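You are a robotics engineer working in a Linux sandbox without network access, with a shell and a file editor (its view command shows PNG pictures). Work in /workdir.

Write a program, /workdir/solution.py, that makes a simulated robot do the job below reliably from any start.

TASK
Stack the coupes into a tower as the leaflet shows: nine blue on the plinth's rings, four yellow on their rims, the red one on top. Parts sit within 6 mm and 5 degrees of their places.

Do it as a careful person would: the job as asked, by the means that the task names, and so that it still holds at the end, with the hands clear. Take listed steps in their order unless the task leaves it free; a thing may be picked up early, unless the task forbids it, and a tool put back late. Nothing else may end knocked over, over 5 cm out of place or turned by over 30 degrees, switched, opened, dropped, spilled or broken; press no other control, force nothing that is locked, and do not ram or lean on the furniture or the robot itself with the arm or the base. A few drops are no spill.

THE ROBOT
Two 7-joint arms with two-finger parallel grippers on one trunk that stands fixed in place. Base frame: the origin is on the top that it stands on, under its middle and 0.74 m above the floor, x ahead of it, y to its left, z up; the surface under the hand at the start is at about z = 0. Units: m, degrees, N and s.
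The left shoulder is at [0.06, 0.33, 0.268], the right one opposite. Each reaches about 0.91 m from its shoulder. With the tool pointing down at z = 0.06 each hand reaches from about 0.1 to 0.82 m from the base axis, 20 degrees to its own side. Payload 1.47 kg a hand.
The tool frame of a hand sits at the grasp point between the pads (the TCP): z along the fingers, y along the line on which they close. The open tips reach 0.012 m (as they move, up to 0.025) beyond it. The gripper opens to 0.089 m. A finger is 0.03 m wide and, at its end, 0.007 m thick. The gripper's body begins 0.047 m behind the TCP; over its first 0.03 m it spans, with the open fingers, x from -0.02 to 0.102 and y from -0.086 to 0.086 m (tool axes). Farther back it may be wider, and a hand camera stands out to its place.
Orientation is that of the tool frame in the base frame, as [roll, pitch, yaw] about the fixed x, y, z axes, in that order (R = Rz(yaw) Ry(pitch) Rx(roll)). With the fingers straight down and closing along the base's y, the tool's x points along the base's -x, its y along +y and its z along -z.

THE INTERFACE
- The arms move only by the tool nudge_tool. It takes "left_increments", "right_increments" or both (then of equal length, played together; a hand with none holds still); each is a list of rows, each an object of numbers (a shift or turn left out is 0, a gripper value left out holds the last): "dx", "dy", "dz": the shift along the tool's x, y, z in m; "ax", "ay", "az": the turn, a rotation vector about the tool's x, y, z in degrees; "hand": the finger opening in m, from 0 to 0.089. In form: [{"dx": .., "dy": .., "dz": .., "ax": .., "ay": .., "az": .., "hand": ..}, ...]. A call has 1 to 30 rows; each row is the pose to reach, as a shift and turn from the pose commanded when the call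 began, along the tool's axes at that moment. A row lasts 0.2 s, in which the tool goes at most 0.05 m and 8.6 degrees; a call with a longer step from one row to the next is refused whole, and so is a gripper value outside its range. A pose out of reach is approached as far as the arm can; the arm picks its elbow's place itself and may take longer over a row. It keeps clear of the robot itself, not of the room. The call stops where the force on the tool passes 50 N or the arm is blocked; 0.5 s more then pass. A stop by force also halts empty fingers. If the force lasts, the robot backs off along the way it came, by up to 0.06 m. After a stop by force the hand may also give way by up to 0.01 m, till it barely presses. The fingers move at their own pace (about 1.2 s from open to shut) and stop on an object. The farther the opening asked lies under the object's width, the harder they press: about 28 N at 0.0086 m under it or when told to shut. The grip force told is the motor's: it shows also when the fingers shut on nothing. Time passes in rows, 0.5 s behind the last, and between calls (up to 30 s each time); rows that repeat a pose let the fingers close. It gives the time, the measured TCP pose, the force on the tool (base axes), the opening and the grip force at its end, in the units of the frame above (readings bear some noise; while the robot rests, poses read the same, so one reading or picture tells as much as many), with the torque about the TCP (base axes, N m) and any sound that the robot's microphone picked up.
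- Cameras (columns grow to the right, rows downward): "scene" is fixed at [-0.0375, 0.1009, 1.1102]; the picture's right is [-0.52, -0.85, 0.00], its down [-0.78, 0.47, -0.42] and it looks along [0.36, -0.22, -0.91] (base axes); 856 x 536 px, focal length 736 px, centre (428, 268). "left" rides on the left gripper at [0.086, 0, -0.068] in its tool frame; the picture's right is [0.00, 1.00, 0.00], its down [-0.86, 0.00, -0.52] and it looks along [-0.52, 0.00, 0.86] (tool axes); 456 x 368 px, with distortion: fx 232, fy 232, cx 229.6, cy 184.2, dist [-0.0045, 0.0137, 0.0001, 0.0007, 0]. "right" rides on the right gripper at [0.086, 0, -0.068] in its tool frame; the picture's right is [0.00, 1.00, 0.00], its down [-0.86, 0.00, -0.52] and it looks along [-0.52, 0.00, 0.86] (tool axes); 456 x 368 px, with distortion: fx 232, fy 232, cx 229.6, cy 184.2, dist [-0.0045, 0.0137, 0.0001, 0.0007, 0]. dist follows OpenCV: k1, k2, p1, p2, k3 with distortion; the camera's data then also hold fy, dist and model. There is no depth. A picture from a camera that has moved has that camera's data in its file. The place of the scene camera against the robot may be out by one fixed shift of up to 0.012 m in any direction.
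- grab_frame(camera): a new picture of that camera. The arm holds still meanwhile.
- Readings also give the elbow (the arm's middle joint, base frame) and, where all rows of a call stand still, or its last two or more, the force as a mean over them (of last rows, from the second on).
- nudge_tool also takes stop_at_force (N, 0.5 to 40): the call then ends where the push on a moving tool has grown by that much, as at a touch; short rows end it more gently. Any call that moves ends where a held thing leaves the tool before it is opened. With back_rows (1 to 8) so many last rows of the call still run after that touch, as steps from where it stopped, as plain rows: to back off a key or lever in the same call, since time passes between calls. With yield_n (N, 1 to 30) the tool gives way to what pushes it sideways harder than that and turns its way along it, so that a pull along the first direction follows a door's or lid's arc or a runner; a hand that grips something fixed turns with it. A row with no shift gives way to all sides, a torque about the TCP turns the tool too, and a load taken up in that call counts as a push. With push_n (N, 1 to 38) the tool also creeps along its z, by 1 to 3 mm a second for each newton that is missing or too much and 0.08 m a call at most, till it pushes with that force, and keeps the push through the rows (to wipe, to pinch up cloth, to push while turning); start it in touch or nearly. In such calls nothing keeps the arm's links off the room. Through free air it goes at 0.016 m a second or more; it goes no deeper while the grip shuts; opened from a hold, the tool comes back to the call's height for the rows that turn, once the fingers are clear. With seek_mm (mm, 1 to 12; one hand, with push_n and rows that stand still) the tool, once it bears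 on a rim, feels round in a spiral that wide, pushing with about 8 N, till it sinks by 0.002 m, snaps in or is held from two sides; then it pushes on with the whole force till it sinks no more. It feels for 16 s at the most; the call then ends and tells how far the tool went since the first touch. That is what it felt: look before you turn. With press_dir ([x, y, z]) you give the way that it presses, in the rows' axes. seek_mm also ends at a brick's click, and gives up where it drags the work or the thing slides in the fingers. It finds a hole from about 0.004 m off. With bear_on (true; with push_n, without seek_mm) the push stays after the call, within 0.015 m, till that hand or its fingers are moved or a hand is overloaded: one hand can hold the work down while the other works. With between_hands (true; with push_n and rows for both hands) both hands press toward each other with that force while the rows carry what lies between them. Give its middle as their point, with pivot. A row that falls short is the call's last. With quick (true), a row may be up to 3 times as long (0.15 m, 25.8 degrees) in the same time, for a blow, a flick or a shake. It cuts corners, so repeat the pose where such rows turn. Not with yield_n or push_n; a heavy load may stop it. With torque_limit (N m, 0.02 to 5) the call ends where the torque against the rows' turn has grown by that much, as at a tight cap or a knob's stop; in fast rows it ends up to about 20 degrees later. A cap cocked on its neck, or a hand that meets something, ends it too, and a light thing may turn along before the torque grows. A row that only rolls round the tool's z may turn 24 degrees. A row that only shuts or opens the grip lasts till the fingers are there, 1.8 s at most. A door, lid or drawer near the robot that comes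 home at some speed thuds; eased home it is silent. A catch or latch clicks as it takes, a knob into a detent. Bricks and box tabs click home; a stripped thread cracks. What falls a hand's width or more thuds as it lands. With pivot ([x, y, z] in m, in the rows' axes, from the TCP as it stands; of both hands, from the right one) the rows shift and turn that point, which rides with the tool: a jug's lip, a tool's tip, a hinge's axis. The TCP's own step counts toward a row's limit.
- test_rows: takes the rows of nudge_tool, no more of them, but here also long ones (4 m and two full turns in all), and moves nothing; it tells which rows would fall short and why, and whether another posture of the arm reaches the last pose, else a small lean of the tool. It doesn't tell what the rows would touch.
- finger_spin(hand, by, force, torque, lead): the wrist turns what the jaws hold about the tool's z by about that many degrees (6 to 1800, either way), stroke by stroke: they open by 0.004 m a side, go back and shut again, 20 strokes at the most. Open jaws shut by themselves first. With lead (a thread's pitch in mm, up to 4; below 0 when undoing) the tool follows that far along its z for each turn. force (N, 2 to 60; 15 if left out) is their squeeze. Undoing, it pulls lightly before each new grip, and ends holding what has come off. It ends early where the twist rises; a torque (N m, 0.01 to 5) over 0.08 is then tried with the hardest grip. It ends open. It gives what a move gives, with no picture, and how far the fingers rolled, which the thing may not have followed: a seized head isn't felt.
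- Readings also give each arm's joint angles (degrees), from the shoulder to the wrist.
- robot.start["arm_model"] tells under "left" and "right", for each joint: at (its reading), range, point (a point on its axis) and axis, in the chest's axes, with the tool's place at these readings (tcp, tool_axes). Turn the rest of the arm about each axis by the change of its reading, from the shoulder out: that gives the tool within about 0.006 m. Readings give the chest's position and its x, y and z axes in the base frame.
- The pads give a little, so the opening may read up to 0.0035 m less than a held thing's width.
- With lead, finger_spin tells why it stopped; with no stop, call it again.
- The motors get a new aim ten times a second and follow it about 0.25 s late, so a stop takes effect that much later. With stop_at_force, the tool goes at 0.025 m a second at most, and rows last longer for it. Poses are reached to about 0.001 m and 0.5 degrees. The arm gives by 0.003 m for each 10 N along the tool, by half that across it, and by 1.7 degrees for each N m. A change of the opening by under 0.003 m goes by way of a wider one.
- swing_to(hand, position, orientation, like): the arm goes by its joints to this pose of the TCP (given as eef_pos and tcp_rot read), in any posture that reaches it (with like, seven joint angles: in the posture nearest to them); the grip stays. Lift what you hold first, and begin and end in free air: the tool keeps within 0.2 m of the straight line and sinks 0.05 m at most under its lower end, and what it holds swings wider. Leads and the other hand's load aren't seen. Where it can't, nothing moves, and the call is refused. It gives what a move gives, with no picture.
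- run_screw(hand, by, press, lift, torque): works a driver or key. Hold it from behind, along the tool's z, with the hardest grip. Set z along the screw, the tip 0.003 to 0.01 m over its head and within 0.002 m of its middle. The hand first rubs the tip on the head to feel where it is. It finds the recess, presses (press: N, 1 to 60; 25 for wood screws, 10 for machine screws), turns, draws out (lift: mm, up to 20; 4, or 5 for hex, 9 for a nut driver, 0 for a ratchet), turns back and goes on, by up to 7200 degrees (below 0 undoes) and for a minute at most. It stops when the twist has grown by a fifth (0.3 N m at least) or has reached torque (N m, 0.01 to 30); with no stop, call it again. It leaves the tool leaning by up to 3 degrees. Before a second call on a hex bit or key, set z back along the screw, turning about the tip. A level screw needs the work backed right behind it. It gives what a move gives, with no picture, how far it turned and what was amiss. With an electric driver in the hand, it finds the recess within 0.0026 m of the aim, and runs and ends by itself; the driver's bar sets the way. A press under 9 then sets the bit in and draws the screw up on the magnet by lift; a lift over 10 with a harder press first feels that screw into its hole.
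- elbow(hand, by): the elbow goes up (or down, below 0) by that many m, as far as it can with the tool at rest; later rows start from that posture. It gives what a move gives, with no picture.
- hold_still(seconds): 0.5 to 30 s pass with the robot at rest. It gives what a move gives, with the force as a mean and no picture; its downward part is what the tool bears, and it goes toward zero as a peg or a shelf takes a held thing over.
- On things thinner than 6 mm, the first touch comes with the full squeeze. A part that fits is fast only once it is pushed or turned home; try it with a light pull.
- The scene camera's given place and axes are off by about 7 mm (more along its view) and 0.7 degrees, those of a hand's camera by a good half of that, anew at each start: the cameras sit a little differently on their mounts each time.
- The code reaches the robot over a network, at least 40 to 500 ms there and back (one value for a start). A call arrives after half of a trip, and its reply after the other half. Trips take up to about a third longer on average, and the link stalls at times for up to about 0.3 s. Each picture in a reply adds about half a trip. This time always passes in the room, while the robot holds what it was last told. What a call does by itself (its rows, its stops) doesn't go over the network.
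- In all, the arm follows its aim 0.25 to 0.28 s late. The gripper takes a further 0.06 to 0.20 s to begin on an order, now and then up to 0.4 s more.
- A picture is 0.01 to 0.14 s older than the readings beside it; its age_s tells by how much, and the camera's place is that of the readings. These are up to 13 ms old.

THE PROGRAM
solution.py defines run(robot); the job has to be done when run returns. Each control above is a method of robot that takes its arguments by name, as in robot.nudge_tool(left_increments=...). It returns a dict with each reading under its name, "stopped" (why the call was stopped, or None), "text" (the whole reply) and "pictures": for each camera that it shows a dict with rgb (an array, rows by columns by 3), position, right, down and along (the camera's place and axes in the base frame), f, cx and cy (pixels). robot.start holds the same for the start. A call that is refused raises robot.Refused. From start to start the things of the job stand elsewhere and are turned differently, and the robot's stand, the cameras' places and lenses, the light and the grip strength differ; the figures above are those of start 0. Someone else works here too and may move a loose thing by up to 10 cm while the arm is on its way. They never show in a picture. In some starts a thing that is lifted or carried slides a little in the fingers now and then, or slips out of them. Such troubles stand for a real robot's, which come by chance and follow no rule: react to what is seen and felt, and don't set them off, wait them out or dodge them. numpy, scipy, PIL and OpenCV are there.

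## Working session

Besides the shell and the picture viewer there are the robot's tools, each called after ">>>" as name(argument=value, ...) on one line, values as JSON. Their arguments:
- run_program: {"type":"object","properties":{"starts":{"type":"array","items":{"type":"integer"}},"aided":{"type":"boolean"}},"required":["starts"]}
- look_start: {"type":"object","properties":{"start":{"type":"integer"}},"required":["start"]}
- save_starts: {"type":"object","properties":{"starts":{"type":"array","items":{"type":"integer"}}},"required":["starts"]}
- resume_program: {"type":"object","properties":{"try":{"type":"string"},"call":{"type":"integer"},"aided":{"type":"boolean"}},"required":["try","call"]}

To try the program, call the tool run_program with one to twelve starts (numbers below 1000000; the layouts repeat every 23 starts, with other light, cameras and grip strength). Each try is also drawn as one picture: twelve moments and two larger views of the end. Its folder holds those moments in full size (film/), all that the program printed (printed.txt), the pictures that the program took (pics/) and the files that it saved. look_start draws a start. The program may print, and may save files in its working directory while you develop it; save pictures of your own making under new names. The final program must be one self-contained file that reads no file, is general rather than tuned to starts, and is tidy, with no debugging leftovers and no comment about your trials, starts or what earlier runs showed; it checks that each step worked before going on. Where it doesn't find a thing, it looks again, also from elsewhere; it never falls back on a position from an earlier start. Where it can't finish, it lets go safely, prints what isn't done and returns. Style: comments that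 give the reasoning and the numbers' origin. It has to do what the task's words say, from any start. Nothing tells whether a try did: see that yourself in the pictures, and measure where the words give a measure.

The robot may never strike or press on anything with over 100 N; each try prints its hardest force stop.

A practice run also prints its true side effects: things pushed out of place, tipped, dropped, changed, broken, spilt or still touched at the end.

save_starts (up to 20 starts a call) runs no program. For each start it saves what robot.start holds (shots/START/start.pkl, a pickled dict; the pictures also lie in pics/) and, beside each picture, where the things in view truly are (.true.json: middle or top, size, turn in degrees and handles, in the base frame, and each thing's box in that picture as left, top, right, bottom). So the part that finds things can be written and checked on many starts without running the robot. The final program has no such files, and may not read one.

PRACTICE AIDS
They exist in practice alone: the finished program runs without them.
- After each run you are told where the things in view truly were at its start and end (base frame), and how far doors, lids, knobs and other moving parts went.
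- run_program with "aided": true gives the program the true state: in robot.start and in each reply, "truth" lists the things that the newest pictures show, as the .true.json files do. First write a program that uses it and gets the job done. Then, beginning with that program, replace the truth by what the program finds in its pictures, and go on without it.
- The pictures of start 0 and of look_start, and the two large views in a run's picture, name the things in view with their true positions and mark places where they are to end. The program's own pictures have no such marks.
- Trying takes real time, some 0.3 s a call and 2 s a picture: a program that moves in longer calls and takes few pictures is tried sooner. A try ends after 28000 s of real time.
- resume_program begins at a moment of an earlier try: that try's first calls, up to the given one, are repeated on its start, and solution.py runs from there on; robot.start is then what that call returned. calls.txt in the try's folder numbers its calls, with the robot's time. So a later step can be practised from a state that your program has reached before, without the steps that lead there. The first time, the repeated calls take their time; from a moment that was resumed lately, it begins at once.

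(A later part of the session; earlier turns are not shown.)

>>> run_program(starts=[238,248,249,250,251,252,253,254,255,256,257,258], aided=true)

```text
start 238: the program ran to its end; ended at 613 s after 386 calls; force stops 0; side effects: none; picture: runs/037_start238/film.png
truly, at the start (base frame, m): slate plinth middle [0.224, -0.134, 0.006], turned -83.0 degrees; blue coupe middle [0.096, 0.036, 0.039], turned -95.0 degrees; blue coupe middle [0.397, -0.552, 0.039], turned -36.0 degrees; blue coupe middle [0.343, -0.399, 0.039], turned 48.0 degrees; blue coupe middle [0.391, 0.141, 0.039], turned 127.0 degrees; blue coupe middle [0.346, -0.304, 0.039], turned -2.0 degrees; blue coupe middle [0.152, 0.237, 0.039], turned -138.0 degrees; blue coupe middle [0.302, -0.581, 0.039], turned -22.0 degrees; blue coupe middle [0.236, 0.093, 0.039], turned 24.0 degrees; blue coupe middle [0.172, -0.478, 0.039], turned 54.0 degrees; yellow coupe middle [0.259, 0.243, 0.039], turned -63.0 degrees; yellow coupe middle [0.394, -0.052, 0.039], turned -155.0 degrees; yellow coupe middle [0.433, -0.432, 0.039], turned -179.0 degrees; red coupe middle [0.392, -0.163, 0.039], turned 18.0 degrees; leaflet middle [0.569, -0.173, 0.133], turned -88.0 degrees
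truly, at the end (base frame, m): slate plinth middle [0.224, -0.134, 0.006], turned -83.0 degrees; blue coupe middle [0.168, -0.206, 0.051], turned -64.0 degrees; blue coupe middle [0.215, -0.074, 0.051], turned 49.0 degrees; blue coupe middle [0.154, -0.079, 0.051], turned 114.0 degrees; blue coupe middle [0.159, -0.143, 0.051], turned 89.0 degrees; blue coupe middle [0.284, -0.128, 0.051], turned 45.0 degrees; blue coupe middle [0.223, -0.135, 0.051], turned -162.0 degrees; blue coupe middle [0.277, -0.066, 0.051], turned 76.0 degrees; blue coupe middle [0.229, -0.198, 0.051], turned 8.0 degrees; blue coupe middle [0.292, -0.19, 0.051], turned 129.0 degrees; yellow coupe middle [0.257, -0.161, 0.129], turned 12.0 degrees; yellow coupe middle [0.249, -0.1, 0.129], turned 17.0 degrees; yellow coupe middle [0.196, -0.168, 0.129], turned -158.0 degrees; yellow coupe middle [0.189, -0.108, 0.129], turned -112.0 degrees; red coupe middle [0.223, -0.135, 0.207], turned 43.0 degrees
The tower stands.

start 248: the program ran to its end; ended at 623 s after 405 calls; force stops 0; side effects: none; picture: runs/037_start248/film.png
truly, at the start (base frame, m): slate plinth middle [0.371, 0.088, 0.006], turned 83.0 degrees; blue coupe middle [0.28, 0.334, 0.039], turned -80.0 degrees; blue coupe middle [0.515, -0.246, 0.039], turned -32.0 degrees; blue coupe middle [0.237, -0.382, 0.039], turned 129.0 degrees; blue coupe middle [0.068, 0.194, 0.039], turned -39.0 degrees; blue coupe middle [0.105, 0.032, 0.039], turned 103.0 degrees; blue coupe middle [0.421, 0.303, 0.039], turned -133.0 degrees; blue coupe middle [0.288, -0.128, 0.039], turned -109.0 degrees; blue coupe middle [0.499, 0.464, 0.039], turned -102.0 degrees; blue coupe middle [0.163, -0.26, 0.039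], turned 124.0 degrees; yellow coupe middle [0.259, 0.446, 0.039], turned 80.0 degrees; yellow coupe middle [0.109, -0.108, 0.039], turned -150.0 degrees; yellow coupe middle [0.395, 0.393, 0.039], turned -105.0 degrees; yellow coupe middle [0.378, -0.16, 0.039], turned 73.0 degrees; red coupe middle [0.194, 0.265, 0.039], turned -32.0 degrees; leaflet middle [0.612, 0.114, 0.133], turned -93.0 degrees
truly, at the end (base frame, m): slate plinth middle [0.371, 0.088, 0.006], turned 83.0 degrees; blue coupe middle [0.423, 0.016, 0.051], turned -103.0 degrees; blue coupe middle [0.317, 0.157, 0.051], turned 10.0 degrees; blue coupe middle [0.439, 0.14, 0.051], turned -162.0 degrees; blue coupe middle [0.3, 0.034, 0.051], turned 68.0 degrees; blue coupe middle [0.308, 0.094, 0.051], turned 132.0 degrees; blue coupe middle [0.361, 0.025, 0.051], turned 179.0 degrees; blue coupe middle [0.431, 0.08, 0.051], turned -98.0 degrees; blue coupe middle [0.369, 0.086, 0.051], turned -157.0 degrees; blue coupe middle [0.378, 0.149, 0.051], turned 143.0 degrees; yellow coupe middle [0.397, 0.052, 0.129], turned 12.0 degrees; yellow coupe middle [0.404, 0.113, 0.129], turned -104.0 degrees; yellow coupe middle [0.334, 0.061, 0.129], turned -168.0 degrees; yellow coupe middle [0.342, 0.121, 0.129], turned 97.0 degrees; red coupe middle [0.371, 0.088, 0.207], turned 19.0 degrees
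The tower stands.

start 249: the program ran to its end; ended at 744 s after 412 calls; force stops 0; side effects: none; picture: runs/037_start249/film.png
truly, at the start (base frame, m): slate plinth middle [0.219, 0.028, 0.006], turned -94.0 degrees; blue coupe middle [0.205, 0.338, 0.039], turned -129.0 degrees; blue coupe middle [0.362, -0.289, 0.039], turned -129.0 degrees; blue coupe middle [0.508, 0.275, 0.039], turned -143.0 degrees; blue coupe middle [0.183, -0.183, 0.039], turned 150.0 degrees; blue coupe middle [0.377, 0.325, 0.039], turned 16.0 degrees; blue coupe middle [0.33, -0.462, 0.039], turned -17.0 degrees; blue coupe middle [0.37, -0.172, 0.039], turned 100.0 degrees; blue coupe middle [0.207, -0.28, 0.039], turned 44.0 degrees; yellow coupe middle [0.141, 0.22, 0.039], turned 129.0 degrees; yellow coupe middle [0.429, -0.515, 0.039], turned 27.0 degrees; yellow coupe middle [0.296, 0.228, 0.039], turned 50.0 degrees; yellow coupe middle [0.219, -0.381, 0.039], turned 159.0 degrees; red coupe middle [0.457, -0.067, 0.039], turned 44.0 degrees; leaflet middle [0.621, -0.154, 0.133], turned -90.0 degrees
truly, at the end (base frame, m): slate plinth middle [0.219, 0.028, 0.006], turned -94.0 degrees; blue coupe middle [0.283, 0.085, 0.051], turned -105.0 degrees; blue coupe middle [0.217, 0.027, 0.051], turned -6.0 degrees; blue coupe middle [0.155, 0.031, 0.051], turned -65.0 degrees; blue coupe middle [0.215, -0.035, 0.051], turned 145.0 degrees; blue coupe middle [0.279, 0.023, 0.051], turned -107.0 degrees; blue coupe middle [0.153, -0.03, 0.051], turned 14.0 degrees; blue coupe middle [0.16, 0.092, 0.051], turned 81.0 degrees; blue coupe middle [0.275, -0.038, 0.051], turned 116.0 degrees; blue coupe middle [0.223, 0.089, 0.051], turned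 78.0 degrees; yellow coupe middle [0.253, 0.055, 0.129], turned 118.0 degrees; yellow coupe middle [0.19, 0.06, 0.129], turned 125.0 degrees; yellow coupe middle [0.248, -0.006, 0.129], turned 115.0 degrees; yellow coupe middle [0.185, -0.003, 0.129], turned 160.0 degrees; red coupe middle [0.22, 0.026, 0.207], turned 26.0 degrees
The tower stands.

start 250: the program ran to its end; ended at 1314 s after 666 calls; force stops 0; side effects: none; picture: runs/037_start250/film.png
truly, at the start (base frame, m): slate plinth middle [0.201, 0.059, 0.006], turned -104.0 degrees; blue coupe middle [0.303, 0.362, 0.039], turned 147.0 degrees; blue coupe middle [0.252, -0.137, 0.039], turned -16.0 degrees; blue coupe middle [0.127, -0.194, 0.039], turned 60.0 degrees; blue coupe middle [0.159, 0.515, 0.039], turned 176.0 degrees; blue coupe middle [0.434, 0.055, 0.039], turned -138.0 degrees; blue coupe middle [0.317, 0.48, 0.039], turned -52.0 degrees; blue coupe middle [0.45, -0.184, 0.039], turned -138.0 degrees; blue coupe middle [0.501, 0.387, 0.039], turned -163.0 degrees; blue coupe middle [0.343, -0.13, 0.039], turned 112.0 degrees; yellow coupe middle [0.463, 0.476, 0.039], turned 18.0 degrees; yellow coupe middle [0.548, -0.275, 0.039], turned -169.0 degrees; yellow coupe middle [0.243, 0.253, 0.039], turned 81.0 degrees; yellow coupe middle [0.216, -0.259, 0.039], turned -167.0 degrees; red coupe middle [0.437, 0.177, 0.039], turned -42.0 degrees; leaflet middle [0.607, 0.095, 0.133], turned -91.0 degrees
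truly, at the end (base frame, m): slate plinth middle [0.201, 0.059, 0.006], turned -104.0 degrees; blue coupe middle [0.198, 0.059, 0.051], turned 79.0 degrees; blue coupe middle [0.139, 0.075, 0.051], turned 15.0 degrees; blue coupe middle [0.125, 0.015, 0.051], turned 118.0 degrees; blue coupe middle [0.274, 0.104, 0.051], turned 136.0 degrees; blue coupe middle [0.245, -0.016, 0.051], turned -164.0 degrees; blue coupe middle [0.259, 0.045, 0.051], turned 16.0 degrees; blue coupe middle [0.185, 0.0, 0.051], turned 97.0 degrees; blue coupe middle [0.215, 0.119, 0.051], turned 131.0 degrees; blue coupe middle [0.155, 0.134, 0.051], turned 158.0 degrees; yellow coupe middle [0.221, 0.023, 0.129], turned -62.0 degrees; yellow coupe middle [0.179, 0.097, 0.129], turned -114.0 degrees; yellow coupe middle [0.161, 0.037, 0.129], turned 88.0 degrees; yellow coupe middle [0.238, 0.082, 0.129], turned -134.0 degrees; red coupe middle [0.2, 0.059, 0.207], turned -94.0 degrees
Trouble: the blue coupe slipped out.
Trouble: the blue coupe slipped out.
Trouble: the blue coupe slipped out.
Trouble: the blue coupe slipped out.
Trouble: the blue coupe is not where it was seen.
The tower stands.

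start 251: the program ran to its end; ended at 780 s after 446 calls; force stops 0; side effects: none; picture: runs/037_start251/film.png
truly, at the start (base frame, m): slate plinth middle [0.245, -0.15, 0.006], turned -90.0 degrees; blue coupe middle [0.107, 0.005, 0.039], turned -7.0 degrees; blue coupe middle [0.233, -0.323, 0.039], turned -18.0 degrees; blue coupe middle [0.205, -0.595, 0.039], turned 53.0 degrees; blue coupe middle [0.142, 0.126, 0.039], turned 179.0 degrees; blue coupe middle [0.066, -0.446, 0.039], turned 63.0 degrees; blue coupe middle [0.286, 0.28, 0.039], turned 82.0 degrees; blue coupe middle [0.063, -0.198, 0.039], turned -54.0 degrees; blue coupe middle [0.409, -0.193, 0.039], turned 171.0 degrees; blue coupe middle [0.192, -0.474, 0.039], turned -31.0 degrees; yellow coupe middle [0.226, 0.124, 0.039], turned -109.0 degrees; yellow coupe middle [0.431, -0.487, 0.039], turned 53.0 degrees; yellow coupe middle [0.367, 0.094, 0.039], turned 116.0 degrees; yellow coupe middle [0.377, -0.325, 0.039], turned -121.0 degrees; red coupe middle [0.412, -0.046, 0.039], turned -66.0 degrees; leaflet middle [0.575, -0.175, 0.133], turned -90.0 degrees
truly, at the end (base frame, m): slate plinth middle [0.245, -0.15, 0.006], turned -90.0 degrees; blue coupe middle [0.244, -0.214, 0.051], turned 30.0 degrees; blue coupe middle [0.308, -0.09, 0.051], turned -3.0 degrees; blue coupe middle [0.244, -0.089, 0.051], turned 174.0 degrees; blue coupe middle [0.306, -0.213, 0.051], turned -174.0 degrees; blue coupe middle [0.183, -0.152, 0.051], turned -97.0 degrees; blue coupe middle [0.307, -0.151, 0.051], turned 20.0 degrees; blue coupe middle [0.183, -0.212, 0.051], turned -8.0 degrees; blue coupe middle [0.182, -0.088, 0.051], turned -150.0 degrees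; blue coupe middle [0.244, -0.152, 0.051], turned -27.0 degrees; yellow coupe middle [0.277, -0.119, 0.129], turned -118.0 degrees; yellow coupe middle [0.214, -0.119, 0.129], turned 120.0 degrees; yellow coupe middle [0.276, -0.182, 0.129], turned 168.0 degrees; yellow coupe middle [0.212, -0.181, 0.129], turned -92.0 degrees; red coupe middle [0.245, -0.15, 0.207], turned -76.0 degrees
The tower stands.

start 252: the program ran to its end; ended at 775 s after 447 calls; force stops 0; side effects: none; picture: runs/037_start252/film.png
truly, at the start (base frame, m): slate plinth middle [0.261, -0.004, 0.006], turned 178.0 degrees; blue coupe middle [0.102, 0.163, 0.039], turned -35.0 degrees; blue coupe middle [0.147, -0.18, 0.039], turned 76.0 degrees; blue coupe middle [0.271, -0.173, 0.039], turned -66.0 degrees; blue coupe middle [0.27, 0.294, 0.039], turned -63.0 degrees; blue coupe middle [0.53, -0.287, 0.039], turned 90.0 degrees; blue coupe middle [0.321, 0.421, 0.039], turned 7.0 degrees; blue coupe middle [0.361, -0.313, 0.039], turned -25.0 degrees; blue coupe middle [0.44, 0.167, 0.039], turned 152.0 degrees; blue coupe middle [0.201, -0.323, 0.039], turned 151.0 degrees; yellow coupe middle [0.195, 0.184, 0.039], turned 31.0 degrees; yellow coupe middle [0.196, -0.41, 0.039], turned 174.0 degrees; yellow coupe middle [0.418, 0.356, 0.039], turned 57.0 degrees; yellow coupe middle [0.431, -0.033, 0.039], turned 31.0 degrees; red coupe middle [0.351, 0.193, 0.039], turned 173.0 degrees; leaflet middle [0.603, 0.041, 0.133], turned -92.0 degrees
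truly, at the end (base frame, m): slate plinth middle [0.261, -0.004, 0.006], turned 178.0 degrees; blue coupe middle [0.322, -0.007, 0.051], turned -6.0 degrees; blue coupe middle [0.199, -0.002, 0.051], turned 89.0 degrees; blue coupe middle [0.196, -0.063, 0.051], turned -61.0 degrees; blue coupe middle [0.261, -0.004, 0.051], turned -116.0 degrees; blue coupe middle [0.258, -0.066, 0.051], turned 143.0 degrees; blue coupe middle [0.263, 0.057, 0.051], turned -59.0 degrees; blue coupe middle [0.201, 0.06, 0.051], turned 45.0 degrees; blue coupe middle [0.32, -0.069, 0.051], turned 158.0 degrees; blue coupe middle [0.325, 0.054, 0.051], turned -178.0 degrees; yellow coupe middle [0.292, 0.025, 0.129], turned 13.0 degrees; yellow coupe middle [0.232, 0.027, 0.129], turned -97.0 degrees; yellow coupe middle [0.291, -0.036, 0.129], turned 73.0 degrees; yellow coupe middle [0.229, -0.033, 0.129], turned 28.0 degrees; red coupe middle [0.262, -0.005, 0.207], turned -120.0 degrees
Trouble: the yellow coupe slipped out.
The tower stands.

start 253: the program ran to its end; ended at 645 s after 408 calls; force stops 0; side effects: none; picture: runs/037_start253/film.png
truly, at the start (base frame, m): slate plinth middle [0.379, -0.195, 0.006], turned -2.0 degrees; blue coupe middle [0.221, 0.147, 0.039], turned -99.0 degrees; blue coupe middle [0.279, -0.388, 0.039], turned -149.0 degrees; blue coupe middle [0.519, -0.61, 0.039], turned 161.0 degrees; blue coupe middle [0.247, 0.039, 0.039], turned 114.0 degrees; blue coupe middle [0.451, -0.449, 0.039], turned -106.0 degrees; blue coupe middle [0.46, 0.186, 0.039], turned 1.0 degrees; blue coupe middle [0.398, -0.612, 0.039], turned 76.0 degrees; blue coupe middle [0.43, 0.021, 0.039], turned -46.0 degrees; blue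 coupe middle [0.081, -0.202, 0.039], turned 173.0 degrees; yellow coupe middle [0.112, -0.112, 0.039], turned -83.0 degrees; yellow coupe middle [0.152, -0.441, 0.039], turned -43.0 degrees; yellow coupe middle [0.351, 0.187, 0.039], turned -130.0 degrees; yellow coupe middle [0.4, -0.353, 0.039], turned -172.0 degrees; red coupe middle [0.209, -0.226, 0.039], turned -87.0 degrees; leaflet middle [0.608, -0.188, 0.133], turned -90.0 degrees
truly, at the end (base frame, m): slate plinth middle [0.379, -0.195, 0.006], turned -2.0 degrees; blue coupe middle [0.38, -0.134, 0.051], turned -7.0 degrees; blue coupe middle [0.375, -0.257, 0.051], turned -122.0 degrees; blue coupe middle [0.44, -0.198, 0.051], turned -141.0 degrees; blue coupe middle [0.32, -0.132, 0.051], turned 79.0 degrees; blue coupe middle [0.438, -0.259, 0.051], turned -77.0 degrees; blue coupe middle [0.442, -0.136, 0.051], turned 78.0 degrees; blue coupe middle [0.378, -0.195, 0.051], turned 144.0 degrees; blue coupe middle [0.316, -0.193, 0.051], turned -62.0 degrees; blue coupe middle [0.314, -0.256, 0.051], turned 119.0 degrees; yellow coupe middle [0.349, -0.163, 0.129], turned -132.0 degrees; yellow coupe middle [0.409, -0.228, 0.129], turned 35.0 degrees; yellow coupe middle [0.41, -0.164, 0.129], turned -61.0 degrees; yellow coupe middle [0.346, -0.224, 0.129], turned 160.0 degrees; red coupe middle [0.379, -0.194, 0.207], turned -74.0 degrees
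The tower stands.

start 254: the program ran to its end; ended at 581 s after 400 calls; force stops 0; side effects: none; picture: runs/037_start254/film.png
truly, at the start (base frame, m): slate plinth middle [0.254, -0.153, 0.006], turned 84.0 degrees; blue coupe middle [0.324, 0.058, 0.039], turned -152.0 degrees; blue coupe middle [0.254, -0.361, 0.039], turned 116.0 degrees; blue coupe middle [0.435, -0.676, 0.039], turned -54.0 degrees; blue coupe middle [0.153, 0.179, 0.039], turned -118.0 degrees; blue coupe middle [0.407, -0.478, 0.039], turned -48.0 degrees; blue coupe middle [0.345, 0.16, 0.039], turned 28.0 degrees; blue coupe middle [0.533, -0.539, 0.039], turned -29.0 degrees; blue coupe middle [0.444, -0.032, 0.039], turned -67.0 degrees; blue coupe middle [0.155, -0.487, 0.039], turned 9.0 degrees; yellow coupe middle [0.181, 0.045, 0.039], turned 25.0 degrees; yellow coupe middle [0.264, -0.602, 0.039], turned 122.0 degrees; yellow coupe middle [0.595, 0.108, 0.039], turned 73.0 degrees; yellow coupe middle [0.321, -0.45, 0.039], turned -88.0 degrees; red coupe middle [0.444, -0.135, 0.039], turned -62.0 degrees; leaflet middle [0.609, -0.217, 0.133], turned -91.0 degrees
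truly, at the end (base frame, m): slate plinth middle [0.254, -0.152, 0.006], turned 84.0 degrees; blue coupe middle [0.184, -0.209, 0.051], turned -67.0 degrees; blue coupe middle [0.322, -0.098, 0.051], turned 165.0 degrees; blue coupe middle [0.316, -0.159, 0.051], turned 27.0 degrees; blue coupe middle [0.26, -0.091, 0.051], turned -37.0 degrees; blue coupe middle [0.199, -0.085, 0.051], turned 49.0 degrees; blue coupe middle [0.246, -0.216, 0.051], turned -22.0 degrees; blue coupe middle [0.255, -0.153, 0.051], turned 34.0 degrees; blue coupe middle [0.308, -0.222, 0.051], turned -90.0 degrees; blue coupe middle [0.193, -0.147, 0.051], turned 90.0 degrees; yellow coupe middle [0.282, -0.188, 0.129], turned -7.0 degrees; yellow coupe middle [0.226, -0.119, 0.129], turned -125.0 degrees; yellow coupe middle [0.287, -0.126, 0.129], turned 27.0 degrees; yellow coupe middle [0.22, -0.18, 0.129], turned -23.0 degrees; red coupe middle [0.253, -0.153, 0.207], turned -50.0 degrees
Trouble: the right hand has no way to the blue coupe.
The tower stands.

start 255: the program ran to its end; ended at 693 s after 447 calls; force stops 0; side effects: none; picture: runs/037_start255/film.png
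truly, at the start (base frame, m): slate plinth middle [0.255, 0.024, 0.006], turned -177.0 degrees; blue coupe middle [0.315, 0.438, 0.039], turned -3.0 degrees; blue coupe middle [0.259, -0.152, 0.039], turned -43.0 degrees; blue coupe middle [0.302, -0.318, 0.039], turned 38.0 degrees; blue coupe middle [0.447, -0.034, 0.039], turned -83.0 degrees; blue coupe middle [0.292, 0.223, 0.039], turned 158.0 degrees; blue coupe middle [0.581, -0.286, 0.039], turned -97.0 degrees; blue coupe middle [0.186, -0.246, 0.039], turned -166.0 degrees; yellow coupe middle [0.433, 0.222, 0.039], turned -156.0 degrees; yellow coupe middle [0.507, 0.323, 0.039], turned 33.0 degrees; yellow coupe middle [0.41, -0.184, 0.039], turned -111.0 degrees; red coupe middle [0.401, 0.417, 0.039], turned 120.0 degrees; leaflet middle [0.625, 0.051, 0.133], turned -90.0 degrees
truly, at the end (base frame, m): slate plinth middle [0.255, 0.024, 0.006], turned -177.0 degrees; blue coupe middle [0.314, 0.09, 0.051], turned -69.0 degrees; blue coupe middle [0.315, 0.028, 0.051], turned -17.0 degrees; blue coupe middle [0.253, 0.027, 0.051], turned 54.0 degrees; blue coupe middle [0.193, 0.022, 0.051], turned 98.0 degrees; blue coupe middle [0.252, 0.087, 0.051], turned -96.0 degrees; blue coupe middle [0.19, 0.083, 0.051], turned 126.0 degrees; blue coupe middle [0.255, -0.036, 0.051], turned -34.0 degrees; blue coupe middle [0.196, -0.039, 0.051], turned 88.0 degrees; blue coupe middle [0.319, -0.034, 0.051], turned 139.0 degrees; yellow coupe middle [0.224, 0.054, 0.129], turned 149.0 degrees; yellow coupe middle [0.286, -0.003, 0.129], turned -49.0 degrees; yellow coupe middle [0.226, -0.007, 0.129], turned -25.0 degrees; yellow coupe middle [0.284, 0.057, 0.129], turned -87.0 degrees; red coupe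 middle [0.255, 0.024, 0.207], turned 63.0 degrees
Trouble: the blue coupe is not where it was seen.
Trouble: the blue coupe slipped out.
The tower stands.

start 256: the program ran to its end; ended at 578 s after 402 calls; force stops 0; side effects: none; picture: runs/037_start256/film.png
truly, at the start (base frame, m): slate plinth middle [0.223, -0.096, 0.006], turned -78.0 degrees; blue coupe middle [0.389, 0.161, 0.039], turned -10.0 degrees; blue coupe middle [0.423, -0.151, 0.039], turned -73.0 degrees; blue coupe middle [0.572, -0.347, 0.039], turned 170.0 degrees; blue coupe middle [0.231, 0.098, 0.039], turned -52.0 degrees; blue coupe middle [0.213, -0.322, 0.039], turned 125.0 degrees; blue coupe middle [0.282, 0.259, 0.039], turned 60.0 degrees; blue coupe middle [0.308, -0.29, 0.039], turned 119.0 degrees; blue coupe middle [0.417, -0.029, 0.039], turned -70.0 degrees; blue coupe middle [0.388, -0.515, 0.039], turned -130.0 degrees; yellow coupe middle [0.141, 0.154, 0.039], turned 15.0 degrees; yellow coupe middle [0.412, -0.387, 0.039], turned -6.0 degrees; yellow coupe middle [0.483, 0.244, 0.039], turned 164.0 degrees; yellow coupe middle [0.161, -0.435, 0.039], turned 26.0 degrees; red coupe middle [0.391, 0.258, 0.039], turned 133.0 degrees; leaflet middle [0.593, -0.07, 0.133], turned -84.0 degrees
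truly, at the end (base frame, m): slate plinth middle [0.223, -0.096, 0.006], turned -78.0 degrees; blue coupe middle [0.235, -0.155, 0.051], turned -60.0 degrees; blue coupe middle [0.149, -0.046, 0.051], turned -42.0 degrees; blue coupe middle [0.162, -0.107, 0.051], turned -113.0 degrees; blue coupe middle [0.175, -0.168, 0.051], turned -25.0 degrees; blue coupe middle [0.295, -0.141, 0.051], turned 109.0 degrees; blue coupe middle [0.282, -0.081, 0.051], turned 14.0 degrees; blue coupe middle [0.27, -0.02, 0.051], turned 166.0 degrees; blue coupe middle [0.209, -0.033, 0.051], turned -38.0 degrees; blue coupe middle [0.222, -0.093, 0.051], turned -44.0 degrees; yellow coupe middle [0.259, -0.117, 0.129], turned -69.0 degrees; yellow coupe middle [0.187, -0.07, 0.129], turned 60.0 degrees; yellow coupe middle [0.198, -0.131, 0.129], turned 143.0 degrees; yellow coupe middle [0.246, -0.057, 0.129], turned 131.0 degrees; red coupe middle [0.222, -0.095, 0.207], turned 98.0 degrees
The tower stands.

start 257: the program ran to its end; ended at 563 s after 364 calls; force stops 0; side effects: none; picture: runs/037_start257/film.png
truly, at the start (base frame, m): slate plinth middle [0.246, -0.003, 0.006], turned -84.0 degrees; blue coupe middle [0.309, 0.293, 0.039], turned -24.0 degrees; blue coupe middle [0.286, -0.205, 0.039], turned 10.0 degrees; blue coupe middle [0.428, -0.18, 0.039], turned 9.0 degrees; blue coupe middle [0.428, 0.427, 0.039], turned 138.0 degrees; blue coupe middle [0.439, -0.27, 0.039], turned -177.0 degrees; blue coupe middle [0.399, 0.293, 0.039], turned 88.0 degrees; blue coupe middle [0.324, -0.361, 0.039], turned 91.0 degrees; blue coupe middle [0.108, 0.168, 0.039], turned -42.0 degrees; blue coupe middle [0.472, -0.397, 0.039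], turned 74.0 degrees; yellow coupe middle [0.241, 0.401, 0.039], turned 143.0 degrees; yellow coupe middle [0.181, -0.286, 0.039], turned 116.0 degrees; yellow coupe middle [0.183, 0.301, 0.039], turned 67.0 degrees; yellow coupe middle [0.435, -0.065, 0.039], turned 103.0 degrees; red coupe middle [0.2, 0.212, 0.039], turned -71.0 degrees; leaflet middle [0.614, -0.018, 0.133], turned -89.0 degrees
truly, at the end (base frame, m): slate plinth middle [0.246, -0.003, 0.006], turned -84.0 degrees; blue coupe middle [0.183, -0.009, 0.051], turned -84.0 degrees; blue coupe middle [0.3, 0.065, 0.051], turned -58.0 degrees; blue coupe middle [0.245, -0.004, 0.051], turned 53.0 degrees; blue coupe middle [0.24, 0.059, 0.051], turned 55.0 degrees; blue coupe middle [0.307, 0.003, 0.051], turned -135.0 degrees; blue coupe middle [0.191, -0.07, 0.051], turned 27.0 degrees; blue coupe middle [0.251, -0.065, 0.051], turned 151.0 degrees; blue coupe middle [0.177, 0.053, 0.051], turned -37.0 degrees; blue coupe middle [0.313, -0.057, 0.051], turned 133.0 degrees; yellow coupe middle [0.273, 0.031, 0.129], turned 127.0 degrees; yellow coupe middle [0.218, -0.038, 0.129], turned 66.0 degrees; yellow coupe middle [0.281, -0.031, 0.129], turned 40.0 degrees; yellow coupe middle [0.21, 0.024, 0.129], turned 89.0 degrees; red coupe middle [0.245, -0.005, 0.207], turned -96.0 degrees
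The tower stands.

start 258: the program ran to its end; ended at 711 s after 381 calls; force stops 0; side effects: none; picture: runs/037_start258/film.png
truly, at the start (base frame, m): slate plinth middle [0.205, 0.142, 0.006], turned -169.0 degrees; blue coupe middle [0.269, 0.327, 0.039], turned -43.0 degrees; blue coupe middle [0.424, 0.047, 0.039], turned 61.0 degrees; blue coupe middle [0.357, -0.284, 0.039], turned 92.0 degrees; blue coupe middle [0.498, 0.379, 0.039], turned 165.0 degrees; blue coupe middle [0.376, -0.189, 0.039], turned -173.0 degrees; blue coupe middle [0.392, 0.332, 0.039], turned -113.0 degrees; blue coupe middle [0.355, -0.074, 0.039], turned 9.0 degrees; blue coupe middle [0.449, 0.215, 0.039], turned -117.0 degrees; blue coupe middle [0.112, -0.146, 0.039], turned -158.0 degrees; yellow coupe middle [0.316, 0.436, 0.039], turned 21.0 degrees; yellow coupe middle [0.235, -0.239, 0.039], turned 81.0 degrees; yellow coupe middle [0.492, 0.492, 0.039], turned -95.0 degrees; yellow coupe middle [0.242, -0.156, 0.039], turned -6.0 degrees; leaflet middle [0.617, 0.095, 0.133], turned -90.0 degrees
truly, at the end (base frame, m): slate plinth middle [0.205, 0.142, 0.006], turned -169.0 degrees; blue coupe middle [0.143, 0.13, 0.051], turned -92.0 degrees; blue coupe middle [0.156, 0.069, 0.051], turned 36.0 degrees; blue coupe middle [0.253, 0.216, 0.051], turned 155.0 degrees; blue coupe middle [0.266, 0.153, 0.051], turned 109.0 degrees; blue coupe middle [0.193, 0.203, 0.051], turned -125.0 degrees; blue coupe middle [0.216, 0.081, 0.051], turned -163.0 degrees; blue coupe middle [0.132, 0.191, 0.051], turned 40.0 degrees; blue coupe middle [0.204, 0.142, 0.051], turned -135.0 degrees; blue coupe middle [0.278, 0.094, 0.051], turned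 118.0 degrees; yellow coupe middle [0.168, 0.165, 0.129], turned -65.0 degrees; yellow coupe middle [0.242, 0.118, 0.129], turned 121.0 degrees; yellow coupe middle [0.181, 0.105, 0.129], turned -179.0 degrees; yellow coupe middle [0.23, 0.18, 0.129], turned -84.0 degrees; red coupe middle [0.206, 0.142, 0.207], turned -37.0 degrees
The tower stands.
```

```bash
cd /workdir/runs; grep -h "room:" 037_start*/dbg.txt | awk '{print $NF}' | sort -n | head -8 | tr '\n' ' '; echo; for d in 037_start*; do grep "room:" $d/dbg.txt | tail -1 | awk '{printf "%s ", $NF}'; done; echo; grep -B8 -A6 TROUBLE 037_start254/dbg.txt | cut -c1-190; grep -A3 TROUBLE 037_start250/dbg.txt | cut -c1-130 | grep -v "stray fits"; grep -c IMPASSE 037_start*/dbg.txt | grep -v ":0"
```

```text
0.53 0.54 0.54 0.55 0.56 0.58 0.58 0.58 
0.73 0.77 0.69 0.69 0.71 0.74 0.79 0.74 0.65 0.71 0.76 0.72 
[185] pick right blue [ 0.4355 -0.6752  0.    ] moved [ 1.4 -0.5  0. ] gap 0.0545 24.7 twist 0 pitch 0.0
[189]   held [0.6 2.9 1. ] tilt 2.8 0.86 gap 0.0545
[192]   down True [-0.3 -1.   2.6]
[193]   held [-0.7 -1.6  0.8] tilt 1.3 0.9 gap 0.0545
[196]   down True [ 0.6 -0.3  0.8]
[197]   held [-0.1  0.2  0.9] tilt 1.1 0.98 gap 0.0545
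[200] blue at [1.0, 0.0]: off by [ 0.1 -0.2 -0. ] mm 0.89 right 307.0 [ 0.3154 -0.158   0.012 ]
[200]   no fetch right [0.151 0.181 0.   ] -30 0 -> [ 0.26  -0.09   0.012] -11 no last reach [  0.32  -0.16   0.29 179.8   -0.02  39.2 ]
[200] TROUBLE the right hand has no way to the blue coupe [  0.319  -0.156   0.132 179.8    -0.02   39.2  ] 
[201]   no fetch right [0.151 0.181 0.   ] -30 0 -> [ 0.26  -0.09   0.012] -11 no last reach [  0.32  -0.16   0.29 179.8   -0.02  39.2 ]
[210] pick right blue [0.1537 0.1798 0.    ] moved [ 2.3 -1.3  0. ] gap 0.0547 24.7 twist -119 pitch 0.0
[214]   held [1.8 1.7 2.5] tilt 2.0 0.82 gap 0.0547
[217]   down True [ 0.4 -0.5  2.1]
[218]   held [-0.7 -0.1  2.4] tilt 3.1 0.77 gap 0.0547
[221]   down True [-0.8  0.3  3.8]
[108] TROUBLE the blue coupe slipped out [  0.208   0.012   0.187 180.     -0.02   30.931] 
[111]   hint [0.208 0.012] ['blue']
[117]   stray blue [0.213  0.0687 0.0394] 85 131
--
[172] TROUBLE the blue coupe slipped out [  0.361  -0.022   0.189 179.9    -0.3   111.5  ] 
[175]   hint [ 0.361 -0.022] ['blue']
[181]   stray blue [0.3676 0.0096 0.0264] 89 -77
--
[282] TROUBLE the blue coupe slipped out [  0.365   0.277   0.188 180.4    -0.1    75.7  ] 
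[285]   hint [0.365 0.277] ['blue']
[291]   stray blue [0.3966 0.3172 0.0252] 86 -60
--
[402] TROUBLE the blue coupe slipped out [  0.35    0.415   0.186 180.     -0.3    89.2  ] 
[405]   hint [0.35  0.415] ['blue']
[411]   stray blue [0.4123 0.5512 0.0228] 90 -6
--
[427] TROUBLE the blue coupe is not where it was seen [  0.376   0.555   0.135 180.02    0.     83.88 ] 
[429]   hint [0.412 0.551] ['blue']
[435]   stray blue [0.412  0.551  0.0244] 86 -6
```

```bash
cd /workdir/runs; grep -B14 -A14 hold_still 036_start238/calls.txt | tr '\n' ';'; echo; ls 036_start238/pics | grep png | tr '\n' ' ' | cut -c1-900; echo; grep -v "  held\|  down\| tower \|  new\|cal \|room" 037_start238/dbg.txt | cut -c1-170 | head -40
```

```text
307 499.4 s test_rows;308 500.6 s nudge_tool;309 501.9 s swing_to;310 503.1 s swing_to;311 504.4 s swing_to;312 504.6 s grab_frame;313 505.7 s test_rows;314 506.7 s nudge_tool;315 510.4 s nudge_tool;316 511.9 s nudge_tool;317 512.0 s test_rows;318 513.3 s nudge_tool;319 514.4 s swing_to;320 515.7 s swing_to;321 519.5 s hold_still;322 520.5 s nudge_tool;323 520.6 s grab_frame;324 523.4 s swing_to;325 524.7 s swing_to;326 527.1 s nudge_tool;327 527.3 s grab_frame;328 528.9 s nudge_tool;329 530.0 s nudge_tool;330 532.0 s nudge_tool;331 533.3 s nudge_tool;332 534.7 s nudge_tool;333 534.9 s grab_frame;334 535.4 s test_rows;335 540.3 s nudge_tool;
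000_left.png 000_right.png 000_scene.png 011_left.png 014_left.png 018_left.png 030_right.png 034_right.png 040_right.png 045_scene.png 046_left.png 047_right.png 051_left.png 062_left.png 069_left.png 078_right.png 091_right.png 098_right.png 105_left.png 116_left.png 120_left.png 125_left.png 128_left.png 131_left.png 138_left.png 143_left.png 146_left.png 149_left.png 156_left.png 161_left.png 164_left.png 167_left.png 174_left.png 179_left.png 182_left.png 185_left.png 192_left.png 196_left.png 201_left.png 204_left.png 213_right.png 220_right.png 224_right.png 227_right.png 232_right.png 239_right.png 243_right.png 247_right.png 250_right.png 257_right.png 261_right.png 264_right.png 267_right.png 274_right.png 278_right.png 281_right.png 285_right.png 288_right.png 291_right.png 294_right.png 298_right.png 304_right.png 308_right.png 311_right.png 314_right.png 321_right.png 325_ri

[1] guesses [(array([ 0.229, -0.127,  7.769,  0.022]), 199), (array([ 0.72 , -0.222, 19.   ,  0.012]), 0), (array([ 0.708, -0.206, 25.   ,  0.012]), 0)]
[1] home left [  0.36   0.33   0.36 180.     0.     0.  ] [  0.   -34.09   0.   125.91   0.01  88.17   0.01]
[1] home right [  0.29  -0.61   0.36 180.     0.   -50.  ] [ 34.   -51.43 -50.   114.19 -37.71 101.72  38.47]
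[14] home left [  0.36   0.33   0.36 180.     0.     0.  ] [  0.   -34.09   0.   125.91   0.01  88.17   0.01]
[14] home right [  0.29  -0.61   0.36 180.     0.   -50.  ] [ 34.   -51.43 -50.   114.19 -37.71 101.72  38.47]
[39] home left [  0.36   0.33   0.36 180.     0.     0.  ] [  0.   -34.09   0.   125.91   0.01  88.17   0.01]
[39] home right [  0.29  -0.61   0.36 180.     0.   -50.  ] [ 34.   -51.43 -50.   114.19 -37.71 101.72  38.47]
[39] front [1. 1.] [47.3 33.6 15.9 15.6] 
 [[ 0.3  0.9  0.9  0.9  0.9  0.9  0.9  0.9  0.9  0.2  0.9  0.9  0.9  0.3]
 [20.   1.9  1.2  1.8  1.3  0.9  1.1  0.9  0.9  0.7  0.9  0.9  0.9  0.2]]
[39] plinth at [ 0.2235 -0.1332  7.1084  0.012 ], rings fit to 0.15 mm; leaflet at [ 0.47 -0.18  3.  ]; middle -0.148 {'left': [1.0, -1.5, -5.6, 0.0, 0.3, 0.0], 'right': 
[46] pick left blue [0.1523 0.238  0.    ] moved [ 1.6 -2.   0. ] gap 0.0555 28.0 twist 0 pitch 20.0
[56] None: off by [0.2 0.7 0. ] mm 0.97 left 99.7 [0.35  0.295 0.   ]
[67] pick right blue [ 0.1722 -0.4774  0.    ] moved [-0.1 -1.8  0. ] gap 0.0544 28.1 twist 0 pitch 20.0
[79] None: off by [0.1 0.6 0. ] mm 0.93 right 139.9 [0.38 0.04 0.  ]
[91] pick left blue [0.096  0.0367 0.    ] moved [ 2.5 -1.8  0. ] gap 0.0558 27.9 twist 104 pitch 0.0
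[95]   plinth 148 [ 0.6 -0.   0.1 -0.2]
[102] blue at [-1.0, -1.0]: off by [-1.3 -1.9 -0. ] mm 0.99 left 177.1 [ 0.1697 -0.2024  0.012 ]
[107] pick left blue [0.2358 0.0943 0.    ] moved [0.1 0.5 0. ] gap 0.0541 27.9 twist 119 pitch 0.0
[118] blue at [0.0, -1.0]: off by [-1.4 -1.5 -0. ] mm 0.89 left 202.2 [ 0.2312 -0.1947  0.012 ]
[123] pick left blue [0.3802 0.0417 0.    ] moved [-0.1  0.7  0. ] gap 0.0544 27.3 twist 119 pitch 0.0
[134] blue at [1.0, -1.0]: off by [-0.1 -1.8 -0. ] mm 0.89 left 226.6 [ 0.2927 -0.187   0.012 ]
[139] pick left blue [0.391  0.1421 0.    ] moved [-0.4  0.2  0. ] gap 0.055 27.8 twist 119 pitch 0.0
[150] blue at [-1.0, 0.0]: off by [-2.  -0.7 -0. ] mm 0.91 left 252.0 [ 0.162  -0.1408  0.012 ]
[155] pick left blue [0.3495 0.2967 0.    ] moved [-0.7  1.   0. ] gap 0.0556 28.1 twist 119 pitch 0.0
[166] blue at [0.0, 0.0]: off by [-0.3 -0.3 -0. ] mm 0.9 left 278.0 [ 0.2235 -0.1332  0.012 ]
[178] pick right blue [ 0.3464 -0.304   0.    ] moved [-1.4 -0.7  0. ] gap 0.055 27.6 twist 0 pitch 0.0
[189] blue at [1.0, 0.0]: off by [-0.3 -2.  -0. ] mm 0.86 right 313.8 [ 0.285  -0.1255  0.012 ]
[194] pick right blue [ 0.3431 -0.3985  0.    ] moved [ 0.7 -0.5  0. ] gap 0.0555 28.2 twist 0 pitch 0.0
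[207] blue at [-1.0, 1.0]: off by [-0.4  0.5 -0. ] mm 0.93 right 343.5 [ 0.1543 -0.0793  0.012 ]
[214] pick right blue [ 0.3971 -0.5522  0.    ] moved [ 0.2 -0.2  0. ] gap 0.0556 27.5 twist 0 pitch 0.0
[225] blue at [0.0, 1.0]: off by [-0.8 -1.2 -0. ] mm 0.89 right 374.8 [ 0.2158 -0.0716  0.012 ]
[232] pick right blue [ 0.3022 -0.5814  0.    ] moved [ 0.8 -0.6  0. ] gap 0.0556 28.1 twist 0 pitch 0.0
[243] blue at [1.0, 1.0]: off by [-0.4 -0.8 -0. ] mm 0.86 right 404.3 [ 0.2774 -0.064   0.012 ]
[260] pick right yellow [ 0.3936 -0.0512  0.    ] moved [0.1 0.3 0. ] gap 0.0557 28.0 twist 15 pitch 0.0
[271] yellow at [-0.5, -0.5]: off by [-0.1  0.5  0. ] mm 0.94 right 444.3 [ 0.1966 -0.1678  0.09  ]
[276] pick right yellow [ 0.4334 -0.432   0.    ] moved [-0.6  0.8  0. ] gap 0.054 28.1 twist 0 pitch 0.0
[287] yellow at [-0.5, 0.5]: off by [ 0.  -0.9  0. ] mm 0.93 right 468.5 [ 0.1889 -0.1062  0.09  ]
[297] pick left yellow [0.2596 0.2434 0.    ] moved [ 0.6 -1.3  0. ] gap 0.0548 28.4 twist 0 pitch 0.0
[308] yellow at [0.5, -0.5]: off by [-0.4  0.5  0. ] mm 0.84 left 499.7 [ 0.2581 -0.1601  0.09  ]
```

```bash
cd /workdir/dev; ls; cat mk.sh; wc -l p*.py; diff <(cat final_036.py) <(cat p1_vision.py p2_arm.py p3_scene.py p4_job.py | grep -v '#D') | head
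```

```text
all.sh
bench.py
c.py
cal.py
cmp.py
col.py
cov.py
cov2.py
d1.py
d2.py
d3.py
d4.py
d5.py
d6.py
dbg.py
e.py
e1.py
ed.py
err.py
exp1.py
exp2.py
exp3.py
exp4.py
final_036.py
kin.py
layouts.json
leaf.npy
leaf.py
lg.py
lie.py
lie.sh
lm.py
m0.png
m1.png
m2.png
m3.png
mk.sh
mklay.py
mock.py
o0.txt
o1.txt
old_p2.py
old_p3.py
p1_vision.py
p2_arm.py
p3_scene.py
p4_job.py
pr1.py
pr2.py
pr3.py
pr4.py
probe_pinch.py
prof.py
r220.py
rec.py
st.py
state.py
sum.sh
sv.py
sv2.py
t1.py
t10.py
t11.py
t2.py
t223.py
t3.py
t4.py
t5.py
t6.py
t7.py
t8.py
t9.py
tele.py
tele.sh
v2
v3
v4
v5
v6
v7
v8
v9
views.py
z.png
#!/bin/bash
# mk.sh dbg.py: debugging build; mk.sh: final build
cd /workdir/dev
if [ -n "$1" ]; then cat p1_vision.py p2_arm.py p3_scene.py p4_job.py "$@" > ../solution.py; else cat p1_vision.py p2_arm.py p3_scene.py p4_job.py | sed '/#D$/d' > ../solution.py; fi
python3 -c "import sys; sys.path.insert(0,'/workdir'); sys.dont_write_bytecode=True; import solution"; date
   591 p1_vision.py
   351 p2_arm.py
   492 p3_scene.py
   724 p4_job.py
    20 pr1.py
    18 pr2.py
    48 pr3.py
    29 pr4.py
    34 probe_pinch.py
    45 prof.py
  2352 total
```

```bash
cd /workdir/dev; grep -n "leaflet_match" p*.py; grep -n "swing" p*.py
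```

```text
p3_scene.py:30:        self.leaflet = self.leaflet_match = self.walls = self.plinth = None
p3_scene.py:115:        self.leaflet_match, self.leaflet = search_leaflet(views)
p3_scene.py:120:        dbg("room: leaflet", self.leaflet.round(3), "walls", self.walls.round(3), round(score, 2), "match", round(self.leaflet_match, 2))  #D
p2_arm.py:54:    # The tips swing on an arc: 0.012 beyond the TCP when open, 0.025 when shut.
p2_arm.py:337:    def swing(self, pose, angles):
p2_arm.py:339:        stopped = self.settle(self.robot.swing_to(hand=self.side, position=pose[:3].tolist(), like=angles.tolist(),
p2_arm.py:350:                raise Trouble(f"the {self.side} elbow can't swing round")
p2_arm.py:351:            self.swing(self.pose, angles)
p3_scene.py:198:# A way's steps are legs for rows and, between them, swivels of the elbow (or None) and swings.
p3_scene.py:206:    Where rows would lead an arm into the robot, it swings its elbow aside with no regard
p3_scene.py:311:        """Whether a swing, which is less exact than rows, may pass through these angles."""
p3_scene.py:320:        """The angles that a swing toward a target gets to, in so many steps of 0.02 at most."""
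p3_scene.py:328:        """Angles that lead from the first to one of the lasts in straight swings, or None.
p3_scene.py:351:        """The same as by_rows, but with swings between the free air over the two ends."""
p3_scene.py:366:        swings = [first]
p3_scene.py:368:            # In swings of 30 degrees a joint, the tool keeps near the line that was tried.
p3_scene.py:370:                swings.append(Swing(continued(self.arm.pose_of(step), swings[-1].pose), step))
p3_scene.py:371:        return Way([first.pose, *swings[1:-1], last, legs[0]], after)
p3_scene.py:462:                arm.swing(*step)
p4_job.py:122:            # The wrist ends at 175 degrees, and near that the elbow swings wide.
p4_job.py:520:        Between the pads it can slide and swing, but hardly go sideways.
p4_job.py:525:        swing = guess.axes.apply(across, inverse=True)[:2]
p4_job.py:528:                            (0, 0, 0, *swing * 6), (0, 0, 0, -swing[1] * 0.5, swing[0] * 0.5)])
p4_job.py:533:            # A bowl alone fits at any tilt, so a swing needs more of the outline to be believed.
```

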